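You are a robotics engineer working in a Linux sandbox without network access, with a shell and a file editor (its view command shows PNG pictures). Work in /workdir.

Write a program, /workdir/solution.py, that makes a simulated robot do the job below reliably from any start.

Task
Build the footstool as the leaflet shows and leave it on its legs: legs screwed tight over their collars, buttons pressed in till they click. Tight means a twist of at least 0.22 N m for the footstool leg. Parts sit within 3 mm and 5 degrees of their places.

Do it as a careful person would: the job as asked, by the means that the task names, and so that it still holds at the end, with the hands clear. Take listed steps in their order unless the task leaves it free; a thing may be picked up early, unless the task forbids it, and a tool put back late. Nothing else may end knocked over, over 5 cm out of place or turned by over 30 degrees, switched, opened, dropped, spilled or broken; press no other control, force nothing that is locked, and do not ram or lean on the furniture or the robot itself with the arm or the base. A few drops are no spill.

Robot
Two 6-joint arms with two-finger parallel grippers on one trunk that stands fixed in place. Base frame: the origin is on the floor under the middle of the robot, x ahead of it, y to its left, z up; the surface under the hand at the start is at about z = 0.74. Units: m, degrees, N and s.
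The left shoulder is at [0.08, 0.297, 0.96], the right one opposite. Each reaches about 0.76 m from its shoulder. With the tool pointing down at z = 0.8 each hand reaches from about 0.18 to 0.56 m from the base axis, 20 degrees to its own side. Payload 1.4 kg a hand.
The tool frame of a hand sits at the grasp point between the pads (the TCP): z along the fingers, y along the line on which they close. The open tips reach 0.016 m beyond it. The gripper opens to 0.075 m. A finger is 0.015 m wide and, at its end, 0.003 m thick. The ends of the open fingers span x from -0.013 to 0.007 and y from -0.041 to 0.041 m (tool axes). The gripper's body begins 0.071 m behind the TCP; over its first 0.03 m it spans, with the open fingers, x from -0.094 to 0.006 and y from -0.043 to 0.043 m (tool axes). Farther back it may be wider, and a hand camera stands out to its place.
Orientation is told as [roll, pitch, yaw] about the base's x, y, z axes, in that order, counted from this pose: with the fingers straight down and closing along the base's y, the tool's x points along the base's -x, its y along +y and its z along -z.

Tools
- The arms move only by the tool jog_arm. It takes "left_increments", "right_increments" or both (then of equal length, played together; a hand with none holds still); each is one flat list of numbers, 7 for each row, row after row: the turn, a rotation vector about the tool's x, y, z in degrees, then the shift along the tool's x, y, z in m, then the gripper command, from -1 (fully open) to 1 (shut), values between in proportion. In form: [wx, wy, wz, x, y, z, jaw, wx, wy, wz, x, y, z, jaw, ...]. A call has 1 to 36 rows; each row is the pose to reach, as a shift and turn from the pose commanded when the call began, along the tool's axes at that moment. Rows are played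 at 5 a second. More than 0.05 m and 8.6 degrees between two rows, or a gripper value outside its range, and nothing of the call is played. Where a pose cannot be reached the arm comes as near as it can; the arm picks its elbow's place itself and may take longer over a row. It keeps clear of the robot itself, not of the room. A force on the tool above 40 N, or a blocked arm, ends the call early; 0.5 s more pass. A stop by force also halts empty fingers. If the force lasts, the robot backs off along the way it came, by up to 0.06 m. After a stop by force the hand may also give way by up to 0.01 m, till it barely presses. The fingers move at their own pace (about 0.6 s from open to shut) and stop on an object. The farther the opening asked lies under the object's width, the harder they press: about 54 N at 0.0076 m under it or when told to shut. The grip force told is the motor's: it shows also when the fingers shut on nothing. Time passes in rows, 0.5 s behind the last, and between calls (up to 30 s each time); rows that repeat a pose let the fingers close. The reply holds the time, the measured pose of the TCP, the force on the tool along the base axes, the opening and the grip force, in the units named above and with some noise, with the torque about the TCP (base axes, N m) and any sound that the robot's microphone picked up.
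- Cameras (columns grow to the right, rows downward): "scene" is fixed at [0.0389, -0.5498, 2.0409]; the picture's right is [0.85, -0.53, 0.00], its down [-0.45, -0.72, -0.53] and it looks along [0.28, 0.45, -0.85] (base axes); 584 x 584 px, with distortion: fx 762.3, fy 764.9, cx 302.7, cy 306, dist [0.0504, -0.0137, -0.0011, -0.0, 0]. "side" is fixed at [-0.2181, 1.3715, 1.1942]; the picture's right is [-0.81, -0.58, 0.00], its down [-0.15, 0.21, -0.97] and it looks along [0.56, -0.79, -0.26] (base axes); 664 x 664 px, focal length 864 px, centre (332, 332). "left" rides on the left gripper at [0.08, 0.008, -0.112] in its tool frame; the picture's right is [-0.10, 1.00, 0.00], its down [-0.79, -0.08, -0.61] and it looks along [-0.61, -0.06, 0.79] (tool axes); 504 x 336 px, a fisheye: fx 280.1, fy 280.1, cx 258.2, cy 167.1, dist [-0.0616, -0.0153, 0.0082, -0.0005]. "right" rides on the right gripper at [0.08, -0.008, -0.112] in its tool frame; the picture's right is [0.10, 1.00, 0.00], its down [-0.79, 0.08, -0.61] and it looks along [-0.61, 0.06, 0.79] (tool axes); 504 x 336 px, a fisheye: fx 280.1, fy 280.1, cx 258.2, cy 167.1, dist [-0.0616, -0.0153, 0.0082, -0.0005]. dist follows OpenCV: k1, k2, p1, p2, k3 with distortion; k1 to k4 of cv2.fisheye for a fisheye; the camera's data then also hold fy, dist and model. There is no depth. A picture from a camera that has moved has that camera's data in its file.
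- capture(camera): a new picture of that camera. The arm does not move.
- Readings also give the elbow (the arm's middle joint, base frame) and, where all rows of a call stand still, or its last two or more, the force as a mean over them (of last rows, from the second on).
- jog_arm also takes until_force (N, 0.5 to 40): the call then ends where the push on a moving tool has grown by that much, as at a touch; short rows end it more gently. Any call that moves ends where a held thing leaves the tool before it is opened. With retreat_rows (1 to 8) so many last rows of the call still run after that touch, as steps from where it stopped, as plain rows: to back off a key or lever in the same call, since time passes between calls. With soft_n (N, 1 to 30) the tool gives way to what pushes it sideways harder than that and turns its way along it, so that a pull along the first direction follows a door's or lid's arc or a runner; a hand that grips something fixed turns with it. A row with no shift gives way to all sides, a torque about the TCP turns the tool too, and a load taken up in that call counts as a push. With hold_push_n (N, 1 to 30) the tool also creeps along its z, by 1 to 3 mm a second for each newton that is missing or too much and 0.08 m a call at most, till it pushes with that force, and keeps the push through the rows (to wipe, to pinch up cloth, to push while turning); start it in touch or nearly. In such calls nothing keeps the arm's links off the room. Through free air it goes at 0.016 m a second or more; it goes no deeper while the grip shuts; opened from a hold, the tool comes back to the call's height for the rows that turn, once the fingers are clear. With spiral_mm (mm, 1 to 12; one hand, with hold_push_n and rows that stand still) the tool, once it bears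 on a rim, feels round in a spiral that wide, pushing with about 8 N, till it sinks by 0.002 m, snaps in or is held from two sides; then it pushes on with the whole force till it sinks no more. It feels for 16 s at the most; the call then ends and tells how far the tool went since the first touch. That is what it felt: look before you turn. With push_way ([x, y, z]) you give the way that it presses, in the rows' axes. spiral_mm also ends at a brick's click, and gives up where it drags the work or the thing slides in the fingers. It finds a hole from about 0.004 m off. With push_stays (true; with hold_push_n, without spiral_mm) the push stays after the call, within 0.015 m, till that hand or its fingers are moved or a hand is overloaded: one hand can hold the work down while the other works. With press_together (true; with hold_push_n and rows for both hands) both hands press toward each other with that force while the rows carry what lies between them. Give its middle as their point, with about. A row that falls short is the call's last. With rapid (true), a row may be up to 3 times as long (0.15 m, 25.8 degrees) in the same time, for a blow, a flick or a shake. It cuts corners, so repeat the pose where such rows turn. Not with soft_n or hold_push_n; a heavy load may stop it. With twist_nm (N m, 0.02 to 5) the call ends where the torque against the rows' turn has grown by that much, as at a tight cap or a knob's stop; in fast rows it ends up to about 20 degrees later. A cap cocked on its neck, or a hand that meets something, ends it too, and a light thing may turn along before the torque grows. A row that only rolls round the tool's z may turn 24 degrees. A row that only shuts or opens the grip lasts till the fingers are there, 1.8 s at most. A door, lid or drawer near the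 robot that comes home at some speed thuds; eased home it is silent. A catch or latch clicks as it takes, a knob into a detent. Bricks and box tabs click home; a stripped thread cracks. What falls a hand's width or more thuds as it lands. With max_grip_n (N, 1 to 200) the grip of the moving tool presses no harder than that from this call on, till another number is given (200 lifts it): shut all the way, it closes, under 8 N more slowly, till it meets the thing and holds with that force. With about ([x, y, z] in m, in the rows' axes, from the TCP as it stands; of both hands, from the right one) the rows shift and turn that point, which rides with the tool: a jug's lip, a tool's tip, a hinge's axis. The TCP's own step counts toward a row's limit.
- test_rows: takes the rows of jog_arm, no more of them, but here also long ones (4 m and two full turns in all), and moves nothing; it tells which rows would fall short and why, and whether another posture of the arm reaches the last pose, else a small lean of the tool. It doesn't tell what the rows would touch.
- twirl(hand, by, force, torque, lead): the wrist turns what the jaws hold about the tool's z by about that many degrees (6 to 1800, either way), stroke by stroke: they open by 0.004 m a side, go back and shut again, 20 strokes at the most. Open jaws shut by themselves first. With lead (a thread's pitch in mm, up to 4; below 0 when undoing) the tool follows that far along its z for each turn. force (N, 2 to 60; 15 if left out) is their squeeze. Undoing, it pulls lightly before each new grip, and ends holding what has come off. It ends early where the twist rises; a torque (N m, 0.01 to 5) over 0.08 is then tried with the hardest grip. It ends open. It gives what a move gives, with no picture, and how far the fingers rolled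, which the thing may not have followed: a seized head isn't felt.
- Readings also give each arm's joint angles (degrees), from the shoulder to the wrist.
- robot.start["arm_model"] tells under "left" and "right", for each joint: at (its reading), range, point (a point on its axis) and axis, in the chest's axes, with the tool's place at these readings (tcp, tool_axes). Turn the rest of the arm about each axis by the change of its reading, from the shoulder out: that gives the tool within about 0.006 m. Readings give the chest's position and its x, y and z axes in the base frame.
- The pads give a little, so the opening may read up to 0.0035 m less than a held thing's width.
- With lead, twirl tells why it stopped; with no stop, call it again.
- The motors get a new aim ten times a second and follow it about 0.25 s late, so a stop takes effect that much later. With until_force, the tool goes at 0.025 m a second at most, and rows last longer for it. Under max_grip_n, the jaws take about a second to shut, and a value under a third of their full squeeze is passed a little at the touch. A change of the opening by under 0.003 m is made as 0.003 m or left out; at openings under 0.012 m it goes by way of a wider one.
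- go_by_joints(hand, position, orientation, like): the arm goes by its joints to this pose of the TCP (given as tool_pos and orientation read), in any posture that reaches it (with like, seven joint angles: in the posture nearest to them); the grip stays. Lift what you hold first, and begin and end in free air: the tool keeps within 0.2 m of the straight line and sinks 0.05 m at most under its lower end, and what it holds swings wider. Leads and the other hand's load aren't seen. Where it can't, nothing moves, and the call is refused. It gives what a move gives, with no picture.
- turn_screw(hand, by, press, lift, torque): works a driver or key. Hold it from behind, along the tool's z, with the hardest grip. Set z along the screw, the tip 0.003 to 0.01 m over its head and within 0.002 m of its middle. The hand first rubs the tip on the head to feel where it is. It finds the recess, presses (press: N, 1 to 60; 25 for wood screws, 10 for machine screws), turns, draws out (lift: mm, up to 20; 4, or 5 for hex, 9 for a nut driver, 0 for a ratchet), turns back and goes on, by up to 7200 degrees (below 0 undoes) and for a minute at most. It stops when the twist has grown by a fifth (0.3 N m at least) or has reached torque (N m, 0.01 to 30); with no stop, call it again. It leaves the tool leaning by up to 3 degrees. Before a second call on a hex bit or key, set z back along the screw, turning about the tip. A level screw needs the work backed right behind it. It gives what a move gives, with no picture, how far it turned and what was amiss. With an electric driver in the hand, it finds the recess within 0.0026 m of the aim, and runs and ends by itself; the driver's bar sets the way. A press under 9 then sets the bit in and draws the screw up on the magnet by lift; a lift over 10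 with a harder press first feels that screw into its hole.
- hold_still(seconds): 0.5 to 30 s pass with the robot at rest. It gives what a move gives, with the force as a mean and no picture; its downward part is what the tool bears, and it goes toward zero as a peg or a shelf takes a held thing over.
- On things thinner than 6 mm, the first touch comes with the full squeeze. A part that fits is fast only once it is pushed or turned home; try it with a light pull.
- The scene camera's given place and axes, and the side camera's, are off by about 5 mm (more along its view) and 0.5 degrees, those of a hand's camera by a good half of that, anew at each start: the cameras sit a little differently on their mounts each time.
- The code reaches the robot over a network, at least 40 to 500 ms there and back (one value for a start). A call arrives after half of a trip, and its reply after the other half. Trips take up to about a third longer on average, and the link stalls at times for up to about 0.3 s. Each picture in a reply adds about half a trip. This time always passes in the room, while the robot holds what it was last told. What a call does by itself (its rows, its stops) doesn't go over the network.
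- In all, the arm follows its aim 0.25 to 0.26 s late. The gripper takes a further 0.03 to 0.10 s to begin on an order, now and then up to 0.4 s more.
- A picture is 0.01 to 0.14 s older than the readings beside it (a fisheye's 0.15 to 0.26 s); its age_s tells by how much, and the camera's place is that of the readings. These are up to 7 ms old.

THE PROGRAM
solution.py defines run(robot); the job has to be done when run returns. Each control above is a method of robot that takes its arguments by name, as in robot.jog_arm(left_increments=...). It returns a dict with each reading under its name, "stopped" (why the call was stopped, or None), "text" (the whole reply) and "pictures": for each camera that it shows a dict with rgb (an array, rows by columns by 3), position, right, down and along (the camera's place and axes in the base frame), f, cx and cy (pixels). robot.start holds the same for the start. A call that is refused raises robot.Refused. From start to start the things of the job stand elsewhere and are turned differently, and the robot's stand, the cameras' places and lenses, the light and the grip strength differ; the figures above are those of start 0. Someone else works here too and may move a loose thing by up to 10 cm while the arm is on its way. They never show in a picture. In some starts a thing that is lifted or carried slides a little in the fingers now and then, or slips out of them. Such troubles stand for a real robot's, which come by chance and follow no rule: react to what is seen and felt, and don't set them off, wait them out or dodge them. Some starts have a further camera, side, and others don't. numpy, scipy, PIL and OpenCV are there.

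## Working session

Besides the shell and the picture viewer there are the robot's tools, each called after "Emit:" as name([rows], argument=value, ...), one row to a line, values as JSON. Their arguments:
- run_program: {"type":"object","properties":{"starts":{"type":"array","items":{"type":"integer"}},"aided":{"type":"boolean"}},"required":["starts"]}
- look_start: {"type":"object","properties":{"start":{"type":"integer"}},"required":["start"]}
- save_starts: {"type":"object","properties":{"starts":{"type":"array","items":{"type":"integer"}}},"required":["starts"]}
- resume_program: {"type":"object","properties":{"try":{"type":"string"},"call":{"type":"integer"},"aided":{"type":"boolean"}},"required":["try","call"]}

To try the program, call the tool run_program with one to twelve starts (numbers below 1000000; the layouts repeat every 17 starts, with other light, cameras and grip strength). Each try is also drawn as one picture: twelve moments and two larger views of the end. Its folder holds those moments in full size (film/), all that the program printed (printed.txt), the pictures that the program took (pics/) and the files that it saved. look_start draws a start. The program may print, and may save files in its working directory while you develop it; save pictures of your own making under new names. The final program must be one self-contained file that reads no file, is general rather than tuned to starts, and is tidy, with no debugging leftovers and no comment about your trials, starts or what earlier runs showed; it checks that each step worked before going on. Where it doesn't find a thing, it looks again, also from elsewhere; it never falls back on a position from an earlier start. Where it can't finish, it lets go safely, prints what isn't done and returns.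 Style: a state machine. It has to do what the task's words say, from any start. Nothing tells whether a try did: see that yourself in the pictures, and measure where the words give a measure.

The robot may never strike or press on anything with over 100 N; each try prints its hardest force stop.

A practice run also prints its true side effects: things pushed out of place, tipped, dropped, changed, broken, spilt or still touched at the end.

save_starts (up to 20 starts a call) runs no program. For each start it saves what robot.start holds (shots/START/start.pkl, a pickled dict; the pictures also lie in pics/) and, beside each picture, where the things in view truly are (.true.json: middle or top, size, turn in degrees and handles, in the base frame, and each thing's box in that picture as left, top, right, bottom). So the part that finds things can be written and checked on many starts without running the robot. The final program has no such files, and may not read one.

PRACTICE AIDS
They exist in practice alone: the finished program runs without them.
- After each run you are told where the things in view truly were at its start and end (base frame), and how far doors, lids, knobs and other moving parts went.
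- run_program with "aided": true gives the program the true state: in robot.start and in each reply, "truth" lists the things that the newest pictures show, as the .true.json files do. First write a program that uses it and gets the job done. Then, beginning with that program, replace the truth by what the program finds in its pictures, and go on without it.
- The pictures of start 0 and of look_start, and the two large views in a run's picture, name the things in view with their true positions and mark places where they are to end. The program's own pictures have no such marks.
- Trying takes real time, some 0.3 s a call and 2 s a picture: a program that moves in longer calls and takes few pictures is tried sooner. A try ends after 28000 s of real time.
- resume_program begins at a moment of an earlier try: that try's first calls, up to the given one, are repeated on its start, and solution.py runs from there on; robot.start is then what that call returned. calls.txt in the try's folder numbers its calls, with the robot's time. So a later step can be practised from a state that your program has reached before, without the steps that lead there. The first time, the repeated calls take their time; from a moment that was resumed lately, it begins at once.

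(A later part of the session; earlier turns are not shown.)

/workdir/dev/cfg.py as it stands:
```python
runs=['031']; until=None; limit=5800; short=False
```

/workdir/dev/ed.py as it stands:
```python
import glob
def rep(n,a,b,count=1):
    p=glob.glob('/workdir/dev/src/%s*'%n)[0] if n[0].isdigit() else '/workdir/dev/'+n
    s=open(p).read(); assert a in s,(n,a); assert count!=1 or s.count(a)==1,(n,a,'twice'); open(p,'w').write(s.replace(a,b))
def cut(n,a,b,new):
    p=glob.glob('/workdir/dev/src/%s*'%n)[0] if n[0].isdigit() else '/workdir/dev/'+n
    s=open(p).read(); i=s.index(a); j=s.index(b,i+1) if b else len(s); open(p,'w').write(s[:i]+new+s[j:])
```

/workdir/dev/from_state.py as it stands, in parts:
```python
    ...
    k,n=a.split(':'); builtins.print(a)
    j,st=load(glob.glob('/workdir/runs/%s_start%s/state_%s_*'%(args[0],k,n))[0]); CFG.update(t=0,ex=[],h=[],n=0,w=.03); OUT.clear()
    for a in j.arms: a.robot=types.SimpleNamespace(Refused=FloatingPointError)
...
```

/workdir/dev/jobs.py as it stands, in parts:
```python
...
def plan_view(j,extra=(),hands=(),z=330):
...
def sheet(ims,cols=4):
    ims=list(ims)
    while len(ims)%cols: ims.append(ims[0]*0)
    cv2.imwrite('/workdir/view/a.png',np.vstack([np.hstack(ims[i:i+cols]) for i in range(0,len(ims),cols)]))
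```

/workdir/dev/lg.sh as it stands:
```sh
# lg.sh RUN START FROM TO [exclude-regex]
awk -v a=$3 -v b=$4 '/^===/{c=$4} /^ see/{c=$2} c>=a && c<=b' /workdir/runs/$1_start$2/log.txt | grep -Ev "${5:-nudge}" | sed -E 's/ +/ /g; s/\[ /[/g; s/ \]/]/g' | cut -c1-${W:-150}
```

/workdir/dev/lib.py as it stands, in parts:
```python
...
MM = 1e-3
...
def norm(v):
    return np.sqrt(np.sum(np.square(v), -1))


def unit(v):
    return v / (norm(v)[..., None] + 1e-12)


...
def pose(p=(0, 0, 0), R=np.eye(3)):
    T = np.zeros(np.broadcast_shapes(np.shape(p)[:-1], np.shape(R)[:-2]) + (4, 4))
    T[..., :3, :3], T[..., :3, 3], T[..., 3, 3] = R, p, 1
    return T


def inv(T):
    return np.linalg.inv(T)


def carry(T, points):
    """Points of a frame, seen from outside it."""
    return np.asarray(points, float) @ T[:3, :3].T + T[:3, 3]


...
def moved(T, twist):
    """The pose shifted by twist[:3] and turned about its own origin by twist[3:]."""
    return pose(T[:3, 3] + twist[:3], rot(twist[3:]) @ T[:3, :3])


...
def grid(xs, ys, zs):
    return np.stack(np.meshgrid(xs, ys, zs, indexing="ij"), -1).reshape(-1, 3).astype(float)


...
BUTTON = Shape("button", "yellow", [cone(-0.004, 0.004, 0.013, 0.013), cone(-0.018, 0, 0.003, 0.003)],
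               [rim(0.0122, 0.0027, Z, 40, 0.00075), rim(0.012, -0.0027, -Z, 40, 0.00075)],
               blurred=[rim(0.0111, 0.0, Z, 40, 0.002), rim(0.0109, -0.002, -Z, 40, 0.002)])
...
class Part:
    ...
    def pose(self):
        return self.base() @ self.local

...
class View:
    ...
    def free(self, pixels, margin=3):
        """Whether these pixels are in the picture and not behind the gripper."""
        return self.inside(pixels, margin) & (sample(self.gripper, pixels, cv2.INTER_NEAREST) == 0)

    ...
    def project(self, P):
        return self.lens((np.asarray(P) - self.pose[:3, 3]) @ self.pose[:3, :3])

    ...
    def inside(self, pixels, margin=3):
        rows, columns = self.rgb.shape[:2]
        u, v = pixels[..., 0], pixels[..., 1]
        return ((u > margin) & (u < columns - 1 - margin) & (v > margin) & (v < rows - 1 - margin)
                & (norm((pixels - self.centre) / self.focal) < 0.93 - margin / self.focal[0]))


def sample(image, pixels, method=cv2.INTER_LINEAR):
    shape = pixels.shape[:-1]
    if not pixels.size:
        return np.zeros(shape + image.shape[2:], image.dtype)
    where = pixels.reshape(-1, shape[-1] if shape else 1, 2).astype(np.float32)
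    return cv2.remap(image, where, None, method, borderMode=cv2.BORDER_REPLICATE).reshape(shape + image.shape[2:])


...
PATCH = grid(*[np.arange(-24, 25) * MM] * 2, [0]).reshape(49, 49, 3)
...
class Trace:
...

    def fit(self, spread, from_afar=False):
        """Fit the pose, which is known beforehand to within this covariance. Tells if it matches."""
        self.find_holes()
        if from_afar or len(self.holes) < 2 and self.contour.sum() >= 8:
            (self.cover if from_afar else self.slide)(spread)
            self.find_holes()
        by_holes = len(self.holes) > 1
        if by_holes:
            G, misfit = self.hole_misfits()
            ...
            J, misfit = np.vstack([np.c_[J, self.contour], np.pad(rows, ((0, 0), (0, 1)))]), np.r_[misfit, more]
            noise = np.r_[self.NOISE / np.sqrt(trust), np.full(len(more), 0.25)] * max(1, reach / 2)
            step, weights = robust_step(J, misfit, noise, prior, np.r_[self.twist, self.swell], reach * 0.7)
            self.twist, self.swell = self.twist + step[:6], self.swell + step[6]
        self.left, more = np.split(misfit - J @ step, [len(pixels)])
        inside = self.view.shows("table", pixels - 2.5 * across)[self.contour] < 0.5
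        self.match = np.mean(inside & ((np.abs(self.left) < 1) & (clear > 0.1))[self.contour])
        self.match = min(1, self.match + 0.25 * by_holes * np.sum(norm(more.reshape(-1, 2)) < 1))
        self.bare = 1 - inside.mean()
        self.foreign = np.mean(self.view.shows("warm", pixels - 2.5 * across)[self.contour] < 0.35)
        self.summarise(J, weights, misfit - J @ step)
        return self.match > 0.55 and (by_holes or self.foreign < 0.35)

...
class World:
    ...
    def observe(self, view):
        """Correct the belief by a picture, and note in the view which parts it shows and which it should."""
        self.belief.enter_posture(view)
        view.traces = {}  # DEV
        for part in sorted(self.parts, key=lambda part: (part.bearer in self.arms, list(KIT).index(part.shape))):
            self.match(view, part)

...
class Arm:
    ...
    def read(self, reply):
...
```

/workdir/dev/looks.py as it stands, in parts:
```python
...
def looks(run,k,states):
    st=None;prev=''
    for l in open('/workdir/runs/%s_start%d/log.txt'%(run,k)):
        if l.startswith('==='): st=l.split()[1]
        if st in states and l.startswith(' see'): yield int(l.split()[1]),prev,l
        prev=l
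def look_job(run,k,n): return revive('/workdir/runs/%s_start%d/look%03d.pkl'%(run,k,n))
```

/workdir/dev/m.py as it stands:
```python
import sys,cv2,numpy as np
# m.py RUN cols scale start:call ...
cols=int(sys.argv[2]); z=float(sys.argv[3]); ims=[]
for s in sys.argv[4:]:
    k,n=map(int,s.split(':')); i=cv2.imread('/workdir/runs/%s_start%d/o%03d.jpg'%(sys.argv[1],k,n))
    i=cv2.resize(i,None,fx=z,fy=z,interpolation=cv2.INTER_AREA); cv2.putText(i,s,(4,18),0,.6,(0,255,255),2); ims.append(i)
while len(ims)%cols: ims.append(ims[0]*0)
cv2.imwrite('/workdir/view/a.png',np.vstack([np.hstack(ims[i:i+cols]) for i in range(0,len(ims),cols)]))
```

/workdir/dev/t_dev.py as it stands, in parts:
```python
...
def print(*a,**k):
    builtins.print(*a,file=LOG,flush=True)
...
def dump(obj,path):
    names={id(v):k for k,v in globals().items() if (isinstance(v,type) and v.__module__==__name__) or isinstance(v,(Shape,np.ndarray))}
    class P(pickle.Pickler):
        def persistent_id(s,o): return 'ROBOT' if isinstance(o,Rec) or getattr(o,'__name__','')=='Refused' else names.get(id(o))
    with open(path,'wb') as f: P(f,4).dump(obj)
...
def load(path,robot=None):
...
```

View /workdir/view/a.png

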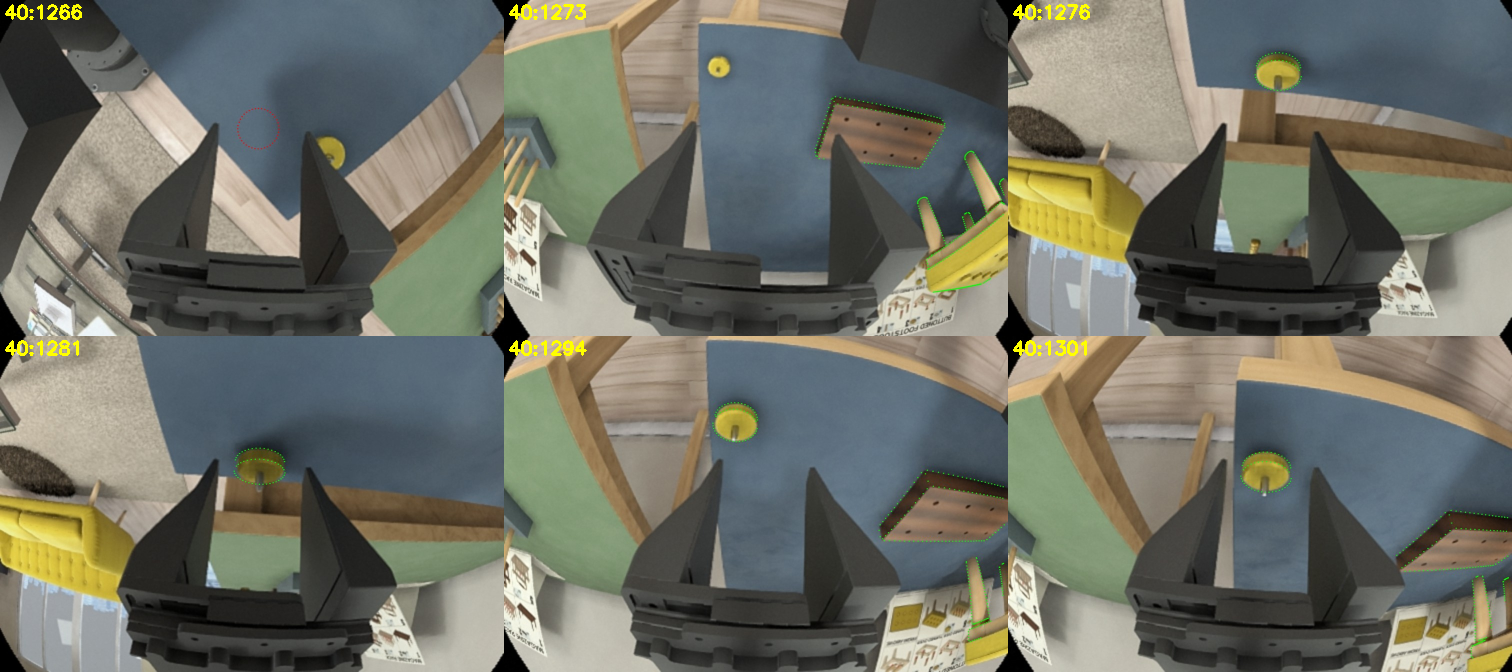

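```bash
cd /workdir/dev; cat looks.py | head -50; cat tlook.py; nproc; sed -n 1,48p t_dev.py
```

```text
exec(open('/workdir/dev/jobs.py').read())
def looks(run,k,states):
    st=None;prev=''
    for l in open('/workdir/runs/%s_start%d/log.txt'%(run,k)):
        if l.startswith('==='): st=l.split()[1]
        if st in states and l.startswith(' see'): yield int(l.split()[1]),prev,l
        prev=l
def look_job(run,k,n): return revive('/workdir/runs/%s_start%d/look%03d.pkl'%(run,k,n))
exec(open('/workdir/dev/looks.py').read())
def keep_view(j,a): return a.pose
def log_view(job,a,before):
    v=job.view; print(N,gap(before,a.pose)[:3]/MM,' '.join('%s%s:%.2f/%.0f'%('' if t.ok else '!',p.shape.name.split()[-1][:3],t.match,getattr(t,'surprise',-1)) for p,t in v.traces.items() if not t.ok or t.surprise>25 or p.bearer in job.arms))
for N in sys.argv[2:]:
    k,n=map(int,N.split(':'))
    j=look_job(sys.argv[1],k,n); v=j.view; v.arm.look=lambda:v
    held=[x.held for x in j.arms if x.held]
    j.look(v.arm,*held)
    for p in held: print('   in hand',gap(inv(p.bearer.move.grasp.shut),p.local)/U6)
2


# ---- DEV helpers
import pickle, time, glob, builtins, traceback
np.set_printoptions(precision=2,suppress=True,linewidth=190)
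U6=np.repeat([MM,DEG],3)
LOG=open('log.txt','w')
def print(*a,**k):
    builtins.print(*a,file=LOG,flush=True)
class Rec:
    def __init__(s,r,n=0): s.r=r; s.n=n; s.start=r.start; s.Refused=r.Refused; s.truth=r.start.get('truth'); s.t=r.start.get('time',0)
    def __getattr__(s,n):
        def f(**k):
            s.n+=1
            x=getattr(s.r,n)(**k); s.truth=x.get('truth',s.truth); s.t=x.get('time',s.t); return x
        return f
def dump(obj,path):
    names={id(v):k for k,v in globals().items() if (isinstance(v,type) and v.__module__==__name__) or isinstance(v,(Shape,np.ndarray))}
    class P(pickle.Pickler):
        def persistent_id(s,o): return 'ROBOT' if isinstance(o,Rec) or getattr(o,'__name__','')=='Refused' else names.get(id(o))
    with open(path,'wb') as f: P(f,4).dump(obj)
class OldMove:
    def __new__(c,*a): return Move(*a) if len(a)==6 else Move(np.inf)
def load(path,robot=None):
    class U(pickle.Unpickler):
        def persistent_load(s,k): return robot if k=='ROBOT' else OldMove if k=='Move' else globals()[k]
    Part.turned=0.0; Part.presses=0
    x=U(open(path,'rb')).load(); w=(x[0] if isinstance(x,tuple) else x).world
    w.kit={**KIT,**getattr(w,'kit',{})}; w.__dict__.setdefault('stranded',[])
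    j=x[0] if isinstance(x,tuple) else x
    for k,v in dict(homes={},setbacks=0).items(): j.__dict__.setdefault(k,v)
    j.troubles=(Trouble,ValueError,robot.Refused if robot else FloatingPointError)
    return x
class Halt(Exception): pass
CFG=dict(until=None,limit=1e9)
def checkpoint(job,state):
    r=job.arms[0].robot; r.hold_still(seconds=.5); v=job.__dict__.pop('view',None)
    dump((job,state),'state_%d_%.1f.pkl'%(r.n,r.t)); job.view=v
    print('=== %s call %d t %.0f cpu %.0f'%(state,r.n,r.t,time.process_time()))
    CFG['last']=(state,r.n,r.t)
    if state==CFG['until'] or time.time()-CFG['t0']>CFG['limit']: raise Halt
def keep_view(job,a):
    v=job.view; s,c=v.smooth,v.colours; v.smooth=v.colours=None
    dump(job,'look%03d.pkl'%a.robot.n); v.smooth,v.colours=s,c
    return a.pose
def revive(path):
    job=load(path); v=job.view; v.traces={}; v.locate(); v.smooth=cv2.GaussianBlur(np.float32(v.rgb),(0,0),0.7)
    v.colours=colour_maps(np.log(v.smooth+4),np.median(v.arm.greys[-12:],0)); return job
```

```bash
cd /workdir/dev; cat > tpeg.py <<'E'
exec(open('/workdir/dev/looks.py').read())
import pickle
rows=[]
PP=grid(*[np.arange(-14,14.1,.5)*MM]*2,[0]).reshape(57,57,3)
for k,lo in ((40,1100),(46,1400),(39,1780),(43,950),(20,1250),(30,1300),(33,1100),(34,900)):
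    for n,_,_ in list(looks('031',k,('buttons',))):
        if n<lo: continue
        try: j=look_job('031',k,n)
        except Exception as e: continue
        v=j.view; j.world.observe(v)
        for p,t in v.traces.items():
            if p.shape is BUTTON and t.ok:
                T=moved(t.start,t.twist); eye=carry(inv(T),v.pose[:3,3]); s=np.sign(eye[2])
                px=v.project(carry(T,PP+s*.004*Z))
                rows.append((k,n,unit(eye)[2],norm(eye),sample(v.smooth,px),v.free(px),np.percentile(v.rgb,97)))
pickle.dump(rows,open('/tmp/peg.pkl','wb')); builtins.print(len(rows))
E
time timeout 500 python tpeg.py
```

```text
254
real	0m29.151s
user	0m27.804s
sys	0m0.437s
```

```bash
cd /workdir/dev; W=130 bash lg.sh 031 39 1535 2130 | grep -v "feel\|eased\|^lifted\|^seen\|^in hand\|grasp miss\|^===" | grep -Ev "^ see [0-9]+ . \[[^]]*\] (but:(1.00|0.9.)/[0-9])?$" | sed -E 's/ at \[([^]]*)\]/ \1/; s/^buttons: the/!!/' | awk '!/^ press/ || NR>0' | head -90
```

```text
lowered [0.47 -0.31 0.73 0.26 0.46 -0.31] [0.7 -1.1 3.5] TRUE [0. -1. 1.] tilt 3
HEARD snap
 press 10 [0.19 -0.36 0.38] [-1.6 0.1 11.3] TRUE [1. -1. 0.] tilt 2
fetch button 0.229, -0.111, 0.757 left cost 3.0 pitch 40 False
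!! left arm finds no free way
fetch button 0.251, -0.194, 0.758 right cost 4.9 pitch 10 [0.28 0. 0.75]
 see 1558 r [0.11 0.43 0.44] but:1.00/30
grip 0.0243 25.1
put down [-1.93 -4.39 0.55 -0.88 0.43 -0.19] [-0.9 -2. 7.5]
fetch button 0.278, -0.004, 0.753 left cost 2.4 pitch 28 False
grip 0.0251 24.8
 found again button rack 0.323, -0.208, 0.749
 see 1596 l [0.21 -0.2 0.15] but:0.64/25
slid 0.64 0.9629629629629629 [-1.55 0.13 5.13 -16.42 2.66 9.78] 0.0246
buttons: as it sits in the hand, the button 0.285, -0.012, 0.784 cannot be brought to [0.43 0.01 0.95]
STOP ['time: 3188.3', "left joints allow a turn about the tool's z of: [80.0, -160.0]", 'stopped in row 4 (left hand): the held th
recover: the left arm was stopped: stopped in row 4 (left hand): the held thing left the tool; the commanded pose is now the measu
lost sight of the button 0.352, 0.316, 0.76
 see 1615 l [0.2 -0.01 -0.07] !but:0.33/-1
 find button tilt 44 [332.08 324.97 753.37] match 0.88
fetch button 0.478, -0.318, 0.757 right cost 2.2 pitch 28 False
grip 0.0246 24.9
lowered [1.2 0.27 1.14 -0.01 -0.53 -0.12] [2.6 3.1 1.5] TRUE [-1. -1. 0.] tilt 0
 press 10 [-0.7 -0.9 -0.11] [0.4 0. 7.5] TRUE [-1. -1. 0.] tilt 0
HEARD snap
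 press 10 [0.04 0.39 0.62] [-1.6 0.1 10.7] TRUE [-1. -1. 0.] tilt 0
fetch button 0.332, 0.325, 0.753 left cost 0.8 pitch 20 False
grip 0.0248 25.0
lowered [-0.53 -0.02 1.35 0.22 0.12 -0.35] [4. -1. 1.6] TRUE [0. -1. 0.] tilt 0
HEARD snap
 press 10 [0.38 0.22 2.42] [-0.9 0.3 9.3] TRUE [0. -1. 0.] tilt 0
fetch button 0.229, -0.112, 0.757 left cost 2.3 pitch 20 False
grip 0.0248 23.4
rubbed
rubbed
rubbed
!! button 0.393, 0.062, 0.986 does not go in
put down [-69.1 -10.62 3.83 -0.56 7.74 -0.09] [2. 0.7 -0.8]
fetch button 0.437, -0.422, 0.758 right cost 1.7 pitch 28 False
grip 0.024 24.4
lowered [0.72 0.54 1.76 0.6 -0.45 -0.03] [4.2 4.9 2.] TRUE [1. 0. 3.] tilt 1
 press 10 [-0.75 -0.29 -0.23] [3.2 3.7 7.6] TRUE [1. -1. 3.] tilt 1
HEARD snap
 press 10 [10.67 -7.6 21.31] [1.8 -1.1 7.4] TRUE [-0. -1. 0.] tilt 0
fetch button 0.302, 0.659, 0.753 left cost 1.3 pitch 20 False
grip 0.0 1.6
!! fingers missed the button 0.308, 0.664, 0.753
fetch button 0.285, 0.303, 0.753 left cost 2.4 pitch 20 False
 see 1944 l [0.15 -0.17 0.1] !but:0.42/-1
 see 1946 l [-0.07 0.06 -0.05] !but:0.38/-1
lost sight of the button 0.285, 0.301, 0.752
!! button 0.285, 0.301, 0.752 is not where it should be
 find button tilt 0 [303.09 315.16 757.92] match 0.90
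fetch button 0.303, 0.315, 0.758 left cost 1.6 pitch 20 False
 see 1969 l [-0.03 -0.07 -0.08] !but:0.52/-1
grip 0.0 10.0
!! fingers missed the button 0.306, 0.307, 0.758
fetch button 0.306, 0.307, 0.758 left cost 2.0 pitch 20 False
 see 1977 l [-0.25 -0.51 -0.02] but:0.90/40
grip 0.0 9.9
!! fingers missed the button 0.304, 0.332, 0.758
fetch button 0.304, 0.332, 0.758 left cost 2.6 pitch 28 False
 see 2001 l [-0.01 0.18 -0.04] !but:0.53/-1
lost sight of the button 0.304, 0.332, 0.758
!! button 0.304, 0.332, 0.758 is not where it should be
lost sight of the button 0.433, 0.156, 0.954
!! button 0.433, 0.156, 0.954 is not where it should be
lost sight of the button 0.365, 0.115, 0.954
!! button 0.365, 0.115, 0.954 is not where it should be
 find button tilt 179 [305.27 317.96 744.13] match 0.84
fetch button 0.311, 0.664, 0.753 left cost 7.2 pitch 10 False
grip 0.0 0.0
!! fingers missed the button 0.311, 0.664, 0.752
fetch button 0.311, 0.664, 0.752 left cost 6.0 pitch 20 False
grip 0.0251 25.0
STOP ['time: 4150.2', 'left hand out of reach, approached as far as the arm can: row 4 (row 4: joint 4 at its end (1 is at the sho
!! left arm was stopped: out of reach
put down [-0.75 -2.53 -0.95 -0.07 -1.03 -0.06] [0.3 -0.7 4.6]
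Not done: pressing the buttons in
```

```bash
cd /workdir/dev; cat > tpeg2.py <<'E'
import pickle,numpy as np,cv2
rows=pickle.load(open('/tmp/peg.pkl','rb'))
g=np.arange(-14,14.1,.5); R=np.hypot(*np.meshgrid(g,g))
out=[]
for k,n,f,d,im,free,top in rows:
    if abs(f)<.3 or d>.4: continue
    red,_,blue=im.transpose(2,0,1)
    y=red-blue
    ring=(R>5)&(R<10)&free; core=(R<4)&free
    if core.sum()<0.8*(R<4).sum() : continue
    m=np.median(y[ring]); c=np.percentile(y[core],20)
    out.append((c/m,k,n,f,d,im,top))
out.sort(key=lambda r:r[0])
print(len(out),np.round([o[0] for o in out],2))
sel=out[:84]
ims=[]
for v,k,n,f,d,im,top in sel:
    i=cv2.resize(np.clip(im*min(2.2,200/top),0,255).astype(np.uint8),(100,100))[...,::-1].copy()
    cv2.putText(i,'%.2f %+.1f'%(v,f),(0,11),0,.42,(255,255,255),1); cv2.putText(i,'%d:%d %.2f'%(k,n,d),(0,97),0,.38,(255,255,255),1); ims.append(i)
cv2.imwrite('/workdir/view/a.png',np.vstack([np.hstack(ims[i:i+14]) for i in range(0,84,14)]))
E
python tpeg2.py
```

```text
216 [0.42 0.5  0.52 0.55 0.56 0.57 0.59 0.61 0.61 0.61 0.61 0.61 0.62 0.62
 0.63 0.63 0.65 0.65 0.66 0.67 0.68 0.71 0.76 0.8  0.89 0.91 0.94 0.94
 0.95 0.95 0.95 0.95 0.95 0.96 0.96 0.96 0.96 0.96 0.96 0.96 0.97 0.97
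 0.97 0.97 0.97 0.97 0.97 0.97 0.97 0.97 0.97 0.97 0.97 0.97 0.97 0.98
 0.98 0.98 0.98 0.98 0.98 0.98 0.98 0.98 0.98 0.98 0.98 0.98 0.98 0.98
 0.98 0.98 0.98 0.98 0.98 0.98 0.98 0.99 0.99 0.99 0.99 0.99 0.99 0.99
 0.99 0.99 0.99 0.99 0.99 0.99 0.99 0.99 0.99 0.99 0.99 0.99 0.99 0.99
 0.99 0.99 0.99 0.99 0.99 0.99 0.99 0.99 0.99 0.99 1.   1.   1.   1.
 1.   1.   1.   1.   1.   1.   1.   1.   1.   1.   1.   1.   1.   1.
 1.   1.   1.   1.01 1.01 1.01 1.01 1.01 1.01 1.01 1.01 1.01 1.01 1.01
 1.01 1.01 1.01 1.01 1.01 1.01 1.01 1.01 1.01 1.01 1.01 1.02 1.02 1.02
 1.02 1.02 1.02 1.02 1.02 1.02 1.02 1.02 1.02 1.02 1.02 1.02 1.02 1.02
 1.03 1.03 1.03 1.03 1.03 1.04 1.04 1.04 1.04 1.04 1.04 1.04 1.04 1.05
 1.05 1.05 1.06 1.07 1.07 1.07 1.07 1.07 1.07 1.08 1.08 1.08 1.08 1.09
 1.09 1.1  1.1  1.1  1.1  1.1  1.1  1.1  1.1  1.11 1.12 1.14 1.14 1.15
 1.15 1.15 1.15 1.16 1.21 1.22]
```

View /workdir/view/a.png

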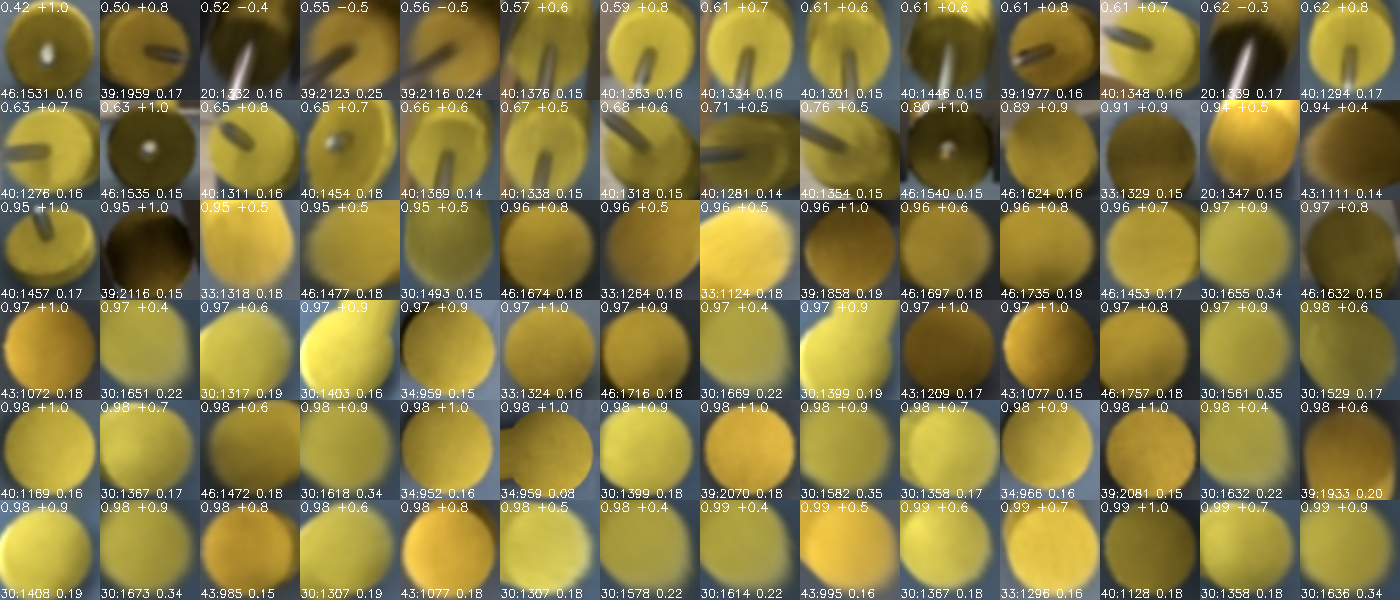

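```bash
cd /workdir/dev; python - <<'E'
from ed import *
rep('25','''    def fit(self, spread, from_afar=False):''','''    def shows_wrong_face(self):
        """Whether a button's peg shows on the face that is taken for its top, or is missing from the other one."""
        T, out = moved(self.start, self.twist), norm(PATCH) / 2
        eye = carry(inv(T), self.view.pose[:3, 3])
        pixels = self.view.project(carry(T, PATCH / 2 + 0.004 * np.sign(eye[2]) * Z))
        if abs(unit(eye)[2]) < max(0.3, 1.5 * norm(eye)) or not self.view.free(pixels)[out < 6 * MM].all():
            return False
        yellow = sample(self.view.smooth, pixels) @ [1, 0, -1]
        middle, around = np.percentile(yellow[out < 4 * MM], 15), np.median(yellow[np.abs(out - 7 * MM) < 2.5 * MM])
        return middle < 0.79 * around if eye[2] > 0 else middle > 0.9 * around

    def fit(self, spread, from_afar=False):''')
rep('25','''        self.bare = 1 - inside.mean()
''','''        self.bare = 1 - inside.mean()
        if self.shape is BUTTON and self.shows_wrong_face():
            self.match = 0.0
''')
E
cat src/65_screw.py; W=150 bash lg.sh 031 36 300 1020 | grep -E "^===|fetch|^legs|^turn|lost|find|tight|stroke|^released|lowered|twist" | grep -v "^===" | head -70
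```

```text
# ---------------------------------------------------------------- screwing a leg on

class Screwing:
    """Turns a leg down its bolt in strokes, slowly and by feel near the thread's end, then tightens it."""

    OPENING, GRIP, FREE_TURN, TIGHT = 0.044, 30, 1330 * DEG, 0.34

    def __init__(self, handler, leg):
        self.handler, self.world, self.leg = handler, handler.world, leg
        options = []
        yaws = np.arange(-180, 181, 5) * DEG
        for self.arm in handler.arms:
            space = Space(self.world, self.arm, [leg], alone=True)
            for self.pitch in np.array([10, 0, -10, -18, -26, -34, -42, -50, -58]) * DEG:
                postures = self.arm.reach(self.hand(yaws))
                free = (space.room(postures, self.OPENING) > 0.012) & (self.arm.room(postures) > 7 * DEG) & (postures[:, 2] > -40 * DEG)
                for run in np.split(np.arange(len(yaws)), np.flatnonzero(~free)):
                    run = yaws[run[free[run]]]
                    if len(run) > 5:
                        merit = min(run[-1] - run[0], 200 * DEG) - 15 * self.swing()
                        options.append((merit, self.arm, self.pitch, run[-1], run[0]))
        if not options:
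            raise Trouble(f"no hand can turn the {leg}")
        _, self.arm, self.pitch, self.first, self.last = max(options, key=lambda option: option[0])

    def hand(self, yaw):
        R = rz(yaw) @ ry(self.pitch)
        return pose(carry(self.leg.pose, 0.038 * Z) - R @ NIP, R)

    def swing(self):
        """The radius of the circle on which the wrist goes round the leg; a wide one drags the frame."""
        return abs((ry(self.pitch) @ (LINKS[5] + NIP))[0])

    def yaw(self):
        middle = (self.first + self.last) / 2
        return middle + heading(rz(-middle) @ self.arm.pose[:3, :3] @ ry(-self.pitch))

    def sweep(self, end, step=15 * DEG, **options):
        start = self.yaw()
        count = int(abs(end - start) / step) + 2
        steps = np.minimum(1, np.minimum(np.arange(count) + 1, np.arange(count)[::-1] + 0.7) / 2)
        postures = self.arm.reach(self.hand(start + (end - start) * np.cumsum(steps) / steps.sum()))
        if self.arm.room(postures).min() < 0:
            raise Trouble(f"the {self.leg} has moved out of reach")
        self.arm.follow(postures, rapid=step > 7 * DEG, rest=1, **options)

    def shut(self, squeeze):
        self.arm.grip(0, max_grip_n=squeeze)
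        if not 0.022 < self.arm.opening < 0.034:
            raise Trouble(f"the fingers missed the {self.leg}")

    def twist(self):
        arm = self.arm
        return (arm.torque + cross(arm.pose[:3, 3] - self.leg.place, arm.force))[2]

    def watch(self):
        self.world.doubt(self.leg.bearer, 2 * NUDGED)
        self.world.doubt(self.leg, np.eye(6)[2] * MM)
        if not (self.handler.look(self.arm, self.leg.bearer) and self.leg.misses < 2 or self.handler.look(self.arm, self.leg)):
            if self.leg.misses > 1:
                self.handler.lose(self.leg)
            raise Trouble(f"the {self.leg} is not seen on its bolt")

    def run(self):
        arm, leg, middle = self.arm, self.leg, (self.first + self.last) / 2
        print("screw", arm.side, self.pitch / DEG, self.first / DEG, self.last / DEG)  # DEV
        before = leg.bearer.pose  # DEV
        self.handler.travel(arm, Space(self.world, arm).way_off(self.hand(middle), 0.045, self.OPENING), self.OPENING)
        self.watch()
        arm.glide(self.hand(middle))
        start = leg.place
        while not leg.fast and norm(leg.place - start) < 0.012:
            if leg.turned > 2.2 * self.FREE_TURN:
                raise Trouble(f"the {leg} turns without getting tight")
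            if self.stroke():
                self.tighten(middle + 10 * DEG)
        print("frame moved", gap(before, leg.bearer.pose) / U6)  # DEV
        self.handler.rise(arm, 0.045)

    def stroke(self):
        """Go back, grip, turn and let go. Tells whether the turn met resistance."""
        arm, leg = self.arm, self.leg
        self.sweep(self.first)
        arm.settle(self.hand(self.first), 4 * MM)
        m1 = arm.miss(self.hand(self.first)) / MM  # DEV
        self.shut(self.GRIP)
        free_end = max(self.last, self.first - self.FREE_TURN + leg.turned)
        if free_end < self.first - 30 * DEG:
            self.sweep(free_end, np.interp(self.swing(), [0.04, 0.1], [15, 7]) * DEG, free=False)
        if free_end > self.last + 15 * DEG:
            self.sweep(self.last, 5 * DEG, free=False, twist_nm=0.15)
        leg.turned += self.first - self.yaw()
        resisted, astray = arm.reply["stopped"] or self.twist() > 0.25, arm.miss(self.hand(self.yaw()))
        print("stroke %.0f twist %.2f" % (leg.turned / DEG, self.twist()), m1, astray / MM, arm.force, arm.opening)  # DEV
        arm.grip(self.OPENING)
        if norm(astray) > 6 * MM:
            self.watch()
        return resisted

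    def tighten(self, yaw):
        """Turn on in small steps with the hardest grip, bearing down so that the frame stays."""
        arm = self.arm
        self.sweep(yaw + 4 * DEG)
        self.watch()
        arm.glide(self.hand(yaw))
        unloaded, twists = self.twist(), []
        self.shut(200)
        arm.burden_at = NIP
        while len(twists) < 8 and not self.leg.fast:
            yaw -= 3 * DEG
            arm.glide(self.hand(yaw), 0.004, burden=6 * Z, free=False)
            twists.append(self.twist() - unloaded)
            self.leg.fast = len(twists) > 2 and min(twists[-2:]) > self.TIGHT
        arm.follow([arm.posture], burden=np.zeros(3), free=False, rest=0)
        arm.grip(self.OPENING)
        self.watch()
        print("tighten", round(unloaded, 2), np.array(twists), "leg height %.1f" % (self.leg.local[2, 3] / MM + 85.5))  # DEV
lowered [2.13 0.04 0.54 0.41 -0.19 -0.48] [0.4 0.2 2.4] 
released [0.78 -0.05 0.16 0.08 0.21 0.08] 
fetch leg at [0.674, 0.389, 0.805] left cost 3.7 pitch 40 False
legs: the leg at [0.638, 0.416, 0.868] or its place is not seen as expected
released [1.67 1.05 0.03 -0.08 -0.06 -0.] 
fetch leg at [0.677, 0.079, 0.805] left cost 5.8 pitch 52 False
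legs: the leg at [0.637, 0.42, 0.877] or its place is not seen as expected
released [0.73 -0.2 0.19 -0.01 0.03 0.1] 
fetch leg at [0.354, 0.286, 0.805] left cost 3.7 pitch 35 False
lowered [-9.8 -2.6 5.13 2.53 -10.74 0.55] [-1.6 0.8 2.7] 
released [-0.24 -0.02 0.04 -0.1 0.32 -0.] 
stroke 44 twist 0.07 [0.59 -1.26 -2.31] [-0.55 0.12 -2.46] [-7.8 -1.9 0.1] 0.0266
stroke 87 twist 0.12 [-1.16 -3.55 0.1] [-1.02 -0.63 0.26] [-6. -1.5 -1.1] 0.0275
stroke 130 twist 0.10 [1.74 -1.43 0.62] [1.27 -0.45 1.13] [-6. -1.9 -0.3] 0.0269
stroke 174 twist 0.11 [0.81 -1.9 -1.54] [1.25 -0.75 -1.] [-7.8 -1.3 -0.9] 0.0275
stroke 217 twist 0.10 [1.1 -1.97 0.46] [1.53 -1.25 0.93] [-4.8 -1.7 0.7] 0.0269
stroke 260 twist 0.11 [0.14 -3.02 0.83] [0.67 -1.37 1.41] [-6. -1.4 0.7] 0.0275
stroke 304 twist 0.12 [0.68 -1.98 1.6] [1.62 -1.4 1.97] [-6.7 -2.6 -0.6] 0.0272
stroke 347 twist 0.15 [0.8 -3.79 -0.41] [1.24 -1.54 0.08] [-6.5 -2.5 0.1] 0.0275
stroke 390 twist 0.12 [1.2 -2.5 -0.45] [0.9 -1.74 0.02] [-7.1 -2.1 0.2] 0.0269
stroke 433 twist 0.13 [0.49 -1.4 -0.36] [0.33 -1.54 0.34] [-7. -2.3 0.] 0.0272
stroke 477 twist 0.10 [-0.44 -0.71 2.38] [-0.25 -1.13 2.18] [-5.7 -1.4 0.3] 0.0275
stroke 521 twist 0.08 [1.03 -0.73 1.21] [0.68 -0.75 -0.27] [-6.9 -2.4 -1.4] 0.0272
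stroke 564 twist 0.11 [-0.8 -2.87 -2.32] [-0.78 -0.98 -1.49] [-7.6 -0.9 -0.3] 0.0269
stroke 607 twist 0.11 [1.12 -1.77 1.39] [0.75 -1.31 1.69] [-5.7 -1. -0.5] 0.0272
stroke 650 twist 0.12 [0.11 -2.97 -0.22] [0.53 -1.13 0.11] [-6.2 -1.3 -0.4] 0.0272
stroke 693 twist 0.12 [1.01 -2.78 0.01] [1.4 -1.49 -0.15] [-6.7 -2.5 -0.4] 0.0266
stroke 736 twist 0.12 [1.37 -3.61 0.24] [-0.3 -1.86 -0.56] [-6.5 -1.6 0.2] 0.0272
stroke 779 twist 0.12 [-0.1 -0.81 1.02] [1.38 -1.95 1.39] [-6.6 -2.2 -0.6] 0.0266
stroke 822 twist 0.10 [2.23 0.52 2.91] [3.49 -1.89 3.6] [-6.5 -2. -0.3] 0.0275
stroke 865 twist 0.11 [0.3 -1.09 -0.5] [1.88 -1.87 0.3] [-6.6 -2.2 0.7] 0.0266
stroke 908 twist 0.12 [0.62 -3.04 0.65] [0.09 -2.07 -0.17] [-6.3 -1.2 -0.1] 0.0272
stroke 951 twist 0.14 [1.02 -2.97 0.98] [1.08 -2.44 1.44] [-6.2 -1.5 0.5] 0.0269
stroke 994 twist 0.12 [-0.63 -2.78 -0.28] [0.27 -1.89 0.36] [-5.5 -2.2 -1.7] 0.0272
stroke 1037 twist 0.12 [0.95 -0.91 0.86] [1.36 -1.27 1.03] [-6.4 -1.6 -2.3] 0.0272
stroke 1081 twist 0.14 [0.31 -1.3 -0.04] [0.18 -1.31 0.42] [-5.9 -1.6 -1.3] 0.0269
stroke 1124 twist 0.11 [-0.46 -2.05 -0.16] [0.55 -1.29 0.36] [-6.6 -2. 0.3] 0.0272
stroke 1167 twist 0.14 [1.7 -0.22 1.64] [2.06 -1.69 1.36] [-7.1 -3.3 0.6] 0.0266
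stroke 1210 twist 0.10 [-0.78 -1.5 -0.52] [0.09 -1.57 0.38] [-6.5 -1. -0.2] 0.0272
stroke 1253 twist 0.13 [0.12 -2.91 1.65] [0.11 -1.98 0.89] [-5.2 -1.5 -1.4] 0.0262
stroke 1297 twist 0.12 [1.18 -1.38 -0.72] [-0.53 -0.97 -1.15] [-7.3 -1.1 -1.] 0.0272
stroke 1328 twist 0.11 [0.03 -0.68 0.76] [1.34 -1.09 0.61] [-4.7 -0.9 2.7] 0.0262
stroke 1371 twist 0.09 [1.08 -1.79 1.] [1.7 -1.6 0.82] [-7.6 -2.5 -0.4] 0.0262
stroke 1414 twist 0.16 [-1.29 -3.35 -1.71] [-0.81 -1.56 -1.24] [-5. -1.8 -0.2] 0.0269
stroke 1432 twist -0.26 [1.88 -2.3 0.31] [1.55 -0.37 -0.45] [-0.7 1.1 1.] 0.0262
tighten 0.06 [0.35 0.42 0.37] leg height -0.3
fetch leg at [0.548, 0.09, 0.805] left cost 1.8 pitch 28 False
lowered [-1.37 -0.14 4.71 0.21 1.17 0.21] [-1.8 1.8 2.6] 
released [-0.11 -0.16 -0.13 0.09 0.49 -0.19] 
stroke 104 twist 0.10 [0.57 -0.37 2.38] [0.61 0.12 3.86] [-5.1 -0.5 0.2] 0.0278
stroke 208 twist 0.10 [1.57 -2.84 2.] [-1.64 2.86 0.52] [-5.6 -0.5 -1.5] 0.0272
stroke 312 twist 0.07 [-1.37 -1.59 0.64] [-2.01 2.16 1.06] [-5.6 -1.9 -1.2] 0.0275
stroke 415 twist 0.09 [0.45 -1.58 -0.11] [-1.61 0.73 -0.03] [-6. -1.9 -1.2] 0.0269
stroke 519 twist 0.08 [-0.62 -2.8 0.35] [-1.89 2.24 -0.82] [-5.8 -0.9 -2.2] 0.0272
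stroke 622 twist 0.10 [-0.37 -1.74 0.23] [-1.97 1.37 0.21] [-4.7 -0.9 -1.6] 0.0266
stroke 726 twist 0.14 [-0.3 -2.87 0.61] [-1.08 1.49 0.44] [-5.4 -1. 0.1] 0.0272
stroke 829 twist 0.06 [-0.35 -2.02 -1.02] [-1.48 2.11 -0.58] [-6.3 -1. 0.2] 0.0266
stroke 933 twist 0.08 [-0.42 -2.29 1.09] [-0.3 2. 1.75] [-6. -0.7 -0.8] 0.0272
stroke 1037 twist 0.04 [-0.55 -1.65 0.48] [-1.68 2.26 1.52] [-5. -1.1 -1.1] 0.0269
stroke 1141 twist 0.12 [-0.95 -2.31 -0.36] [0.39 3.06 -0.04] [-7.1 -1.2 -1.6] 0.0266
stroke 1245 twist 0.10 [-0.21 -3.16 0.11] [-1.51 4.37 0.2] [-5. -1.2 -0.1] 0.0262
stroke 1349 twist 0.12 [-0.43 -2.48 0.55] [1.22 3.41 1.04] [-5.2 -0.8 -0.4] 0.0266
stroke 1446 twist -0.30 [0.1 -2.74 0.7] [0.33 5.8 1.18] [3.6 0.6 1.] 0.0262
tighten 0.08 [0.38 0.36 0.64] leg height 0.7
fetch leg at [0.32, 0.005, 0.805] left cost 0.4 pitch 20 False
lowered [-0.35 0.18 5.46 -0.44 2.05 -0.26] [-2.4 -0.2 2.3] 
released [0.3 -0.08 -0.06 0.03 0.21 -0.21] 
stroke 169 twist 0.07 [0.55 0.26 0.61] [-1.39 -0.59 0.34] [-3.5 -2.1 -0.9] 0.0272
stroke 338 twist 0.10 [0.22 -2.14 0.42] [-0.47 0.82 0.47] [-3.9 -2.7 -1.4] 0.0275
stroke 507 twist 0.11 [1.95 -0.78 0.64] [-0.2 -0.01 0.01] [-4.5 -2.1 -0.2] 0.0266
```

```bash
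cd /workdir/dev; grep -E "shift|drag|^clear|lost|tighten|frame moved|find (frame|slat|pad)" ../runs/031_start36/log.txt | sed -E 's/ +/ /g' | cut -c1-120; grep -h -E "shift (frame|stool)|drag|shift slat" ../runs/0[23]*_start{2,19}/log.txt | sed -E 's/ +/ /g' | cut -c1-120 | tail -8; grep "=== \(draw\|turn\|collars\)" ../runs/031_start36/log.txt | head -8; grep -n "def plan_view" -A22 jobs.py; grep -n "def sheet" -A6 jobs.py
```

```text
 find frame tilt 179 [502.09 331.16 752.39] match 0.95
 find pad tilt 0 [455. 718.17 772.65] match 0.86
 find slat tilt 0 [347.16 226.28 745.57] match 0.94
 find slat tilt 0 [357.46 415.07 745.55] match 0.93
shift button at [0.434, 0.141, 0.758] left cost 1.9 pitch 0 [0.34 0.63 0.75] -135
shift button at [0.489, -0.193, 0.766] right cost 2.1 pitch 0 [ 0.4 -0.22 0.75] 135
shift slat at [0.347, 0.226, 0.746] left cost 0.9 pitch 28 [0.39 0.7 0.8 ] -162
shift slat at [0.358, 0.415, 0.746] left cost 7.5 pitch 52 [0.44 0.77 0.8 ] -162
clear_bench: the fingers missed the slat at [0.358, 0.415, 0.746]
shift slat at [0.358, 0.415, 0.746] left cost 8.7 pitch 52 [0.44 0.77 0.8 ] -162
clear_bench: the fingers missed the slat at [0.386, 0.42, 0.746]
lost sight of the slat at [0.386, 0.42, 0.746]
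 find slat tilt 0 [428.78 418.84 745.53] match 0.93
tighten 0.06 [0.35 0.42 0.37] leg height -0.3
frame moved [ 2.46 3.08 -0.01 -0. 0. 0.31]
tighten 0.08 [0.38 0.36 0.64] leg height 0.7
frame moved [-3.32 -2.14 0. 0. 0. 0.12]
tighten 0.04 [0.05 0.08 0.09 0.06 0.05 0.03 0.06 0.04] leg height 0.4
tighten 0.03 [0.04 0.05 0.02 0.04 0.07 0.1 0.11 0.03] leg height 0.8
tighten 0.02 [0.44 0.52 0.58] leg height 0.8
frame moved [-3.6 1.46 -0.01 -0. -0.01 -0.48]
tighten 0.05 [0.32 0.37 0.47] leg height 0.8
frame moved [-0.28 0.45 0.01 0.01 0.01 0.09]
drag collar at [0.748, -0.239, 0.744] right cost 3.3 pitch 62 [-0.04 0. 0. ]
shift slat at [0.347, 0.226, 0.746] left cost 0.9 pitch 28 [0.39 0.7 0.8 ] -162
shift slat at [0.358, 0.415, 0.746] left cost 5.2 pitch 52 [0.46 0.72 0.8 ] -162
shift slat at [0.345, 0.427, 0.745] left cost 3.3 pitch 52 [0.46 0.72 0.8 ] -162
shift frame at [0.513, 0.327, 0.753] left cost 1.5 pitch 180 [0.42 0.31 0.75] 90
shift stool at [0.412, 0.314, 0.753] left cost 3.2 pitch 170 [0.51 0.33 0.84] 128
shift stool at [0.514, 0.331, 0.841] left cost 18.3 pitch 90 [0.51 0.33 0.89] 7
shift stool at [0.515, 0.329, 0.891] left cost 10.9 pitch 28 [0.51 0.35 0.89] 52
=== collars call 154 t 259 cpu 18
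=== collars call 183 t 301 cpu 19
=== collars call 212 t 342 cpu 21
=== collars call 267 t 435 cpu 24
=== collars call 323 t 524 cpu 28
=== draw_near call 324 t 525 cpu 28
=== turn_over call 1006 t 1698 cpu 49
=== turn_over call 1007 t 1699 cpu 49
13:def plan_view(j,extra=(),hands=(),z=330):
14-    im=np.full((int(.85*z),int(1.45*z),3),255,np.uint8)
15-    def px(P): return np.int32(np.c_[(.9-P[:,1])*z,(.88-P[:,0])*z])
16-    def body(sh,T,c,t=1):
17-        for s in sh.solids: cv2.polylines(im,[cv2.convexHull(px(carry(T,s.corners)))],True,c,t)
18-    cv2.polylines(im,[cv2.convexHull(px(j.world.table.corners))],True,(200,150,100))
19-    for sh,T in j.world.bodies()+j.world.fixtures: body(sh,T,(0,0,0) if sh not in (FRAME,LEG,COLLAR) else (170,170,170))
20-    for sh,T,c in extra: body(sh,T,c)
21-    for T,c in hands: cv2.arrowedLine(im,*map(tuple,px(carry(T,[.166*Z,0*Z]))),c,2,tipLength=.2); cv2.circle(im,tuple(px(carry(T,[[-.08,0,.112]]))[0]),3,c,-1)
22-    for r in ROOT.values(): cv2.circle(im,tuple(px(r[None])[0]),6,(0,0,0))
23-    return im
24-def sheet(ims,cols=4):
25-    ims=list(ims)
26-    while len(ims)%cols: ims.append(ims[0]*0)
27-    cv2.imwrite('/workdir/view/a.png',np.vstack([np.hstack(ims[i:i+cols]) for i in range(0,len(ims),cols)]))
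24:def sheet(ims,cols=4):
25-    ims=list(ims)
26-    while len(ims)%cols: ims.append(ims[0]*0)
27-    cv2.imwrite('/workdir/view/a.png',np.vstack([np.hstack(ims[i:i+cols]) for i in range(0,len(ims),cols)]))
```

```bash
cd /workdir/dev; W=130 bash lg.sh 031 36 112 153 | grep -v "^===" | head -32; cat > tplan.py <<'E'
exec(open('/workdir/dev/looks.py').read())
ims=[]
for s in sys.argv[2:]:
    k,n=s.split(':')
    j,st=load(glob.glob('/workdir/runs/%s_start%s/state_%s_*'%(sys.argv[1],k,n))[0])
    im=plan_view(j); cv2.putText(im,s+' '+st,(4,14),0,.5,(0,0,255)); ims.append(im)
sheet(ims,3)
E
grep "^===" ../runs/031_start36/log.txt | sed -n 3,7p
```

```text
 see 118 l [0.61 -0.09 0.12] sla:1.00/0
seen [0.87 0.06 37.51 -0.26 -0.22 -0.]
 see 122 l [-0.38 -0.22 -0.99] sla:0.89/5
put down [2.09 1.76 1.06 0.29 -0.14 0.15] [1.5 -0.1 1.7]
 see 129 l [-0.35 -0.28 -0.12] 
released [-0.01 0.72 -0.06 -0.01 0. -0.04] 
shift slat at [0.358, 0.415, 0.746] left cost 7.5 pitch 52 [0.44 0.77 0.8] -162
 see 133 l [1.38 0.71 0.87] 
grasp miss [-3.43 0.7 -2.78]
grip 0.0 40.3
clear_bench: the fingers missed the slat at [0.358, 0.415, 0.746]
shift slat at [0.358, 0.415, 0.746] left cost 8.7 pitch 52 [0.44 0.77 0.8] -162
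 found again frame at [0.511, 0.328, 0.753]
 see 144 l [-0.72 -0.48 -0.17] sla:1.00/30
grasp miss [-0.12 -0.46 1.85]
grip 0.0 39.4
clear_bench: the fingers missed the slat at [0.386, 0.42, 0.746]
=== clear_bench call 80 t 145 cpu 14
=== clear_bench call 107 t 184 cpu 15
=== clear_bench call 130 t 226 cpu 17
=== clear_bench call 138 t 238 cpu 17
=== clear_bench call 150 t 254 cpu 18
```

```bash
cd /workdir/dev; python tplan.py 031 36:130 36:154 36:1006; cp ../view/a.png /tmp/p.png; python m.py 031 3 0.474 36:133 36:144 36:153; python -c "
import cv2,numpy as np
a=cv2.imread('/tmp/p.png');b=cv2.imread('/workdir/view/a.png');b=cv2.resize(b,(a.shape[1],b.shape[0]));cv2.imwrite('/workdir/view/a.png',np.vstack([a,b]))"
```

```text
[ WARN:0@0.026] global loadsave.cpp:275 findDecoder imread_('/workdir/runs/031_start36/o153.jpg'): can't open/read file: check file path/integrity
Traceback (most recent call last):
  File "/workdir/dev/m.py", line 6, in <module>
    i=cv2.resize(i,None,fx=z,fy=z,interpolation=cv2.INTER_AREA); cv2.putText(i,s,(4,18),0,.6,(0,255,255),2); ims.append(i)
cv2.error: OpenCV(4.12.0) /io/opencv/modules/imgproc/src/resize.cpp:4208: error: (-215:Assertion failed) !ssize.empty() in function 'resize'
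```

```bash
cd /workdir/dev; python - <<'E'
s=open('m.py').read()
s=s.replace("i=cv2.imread('/workdir/runs/%s_start%d/o%03d.jpg'%(sys.argv[1],k,n))","n=next(m for m in range(n,n+99) if os.path.exists('/workdir/runs/%s_start%d/o%03d.jpg'%(sys.argv[1],k,m))); s='%d:%d'%(k,n); i=cv2.imread('/workdir/runs/%s_start%d/o%03d.jpg'%(sys.argv[1],k,n))").replace("import sys,","import os,sys,")
open('m.py','w').write(s)
E
python m.py 031 3 0.474 36:133 36:144 36:151; python -c "
import cv2,numpy as np
a=cv2.imread('/tmp/p.png');b=cv2.imread('/workdir/view/a.png');b=cv2.resize(b,(a.shape[1],b.shape[0]));cv2.imwrite('/workdir/view/a.png',np.vstack([a,b]))"
```

```text
(no output)
```

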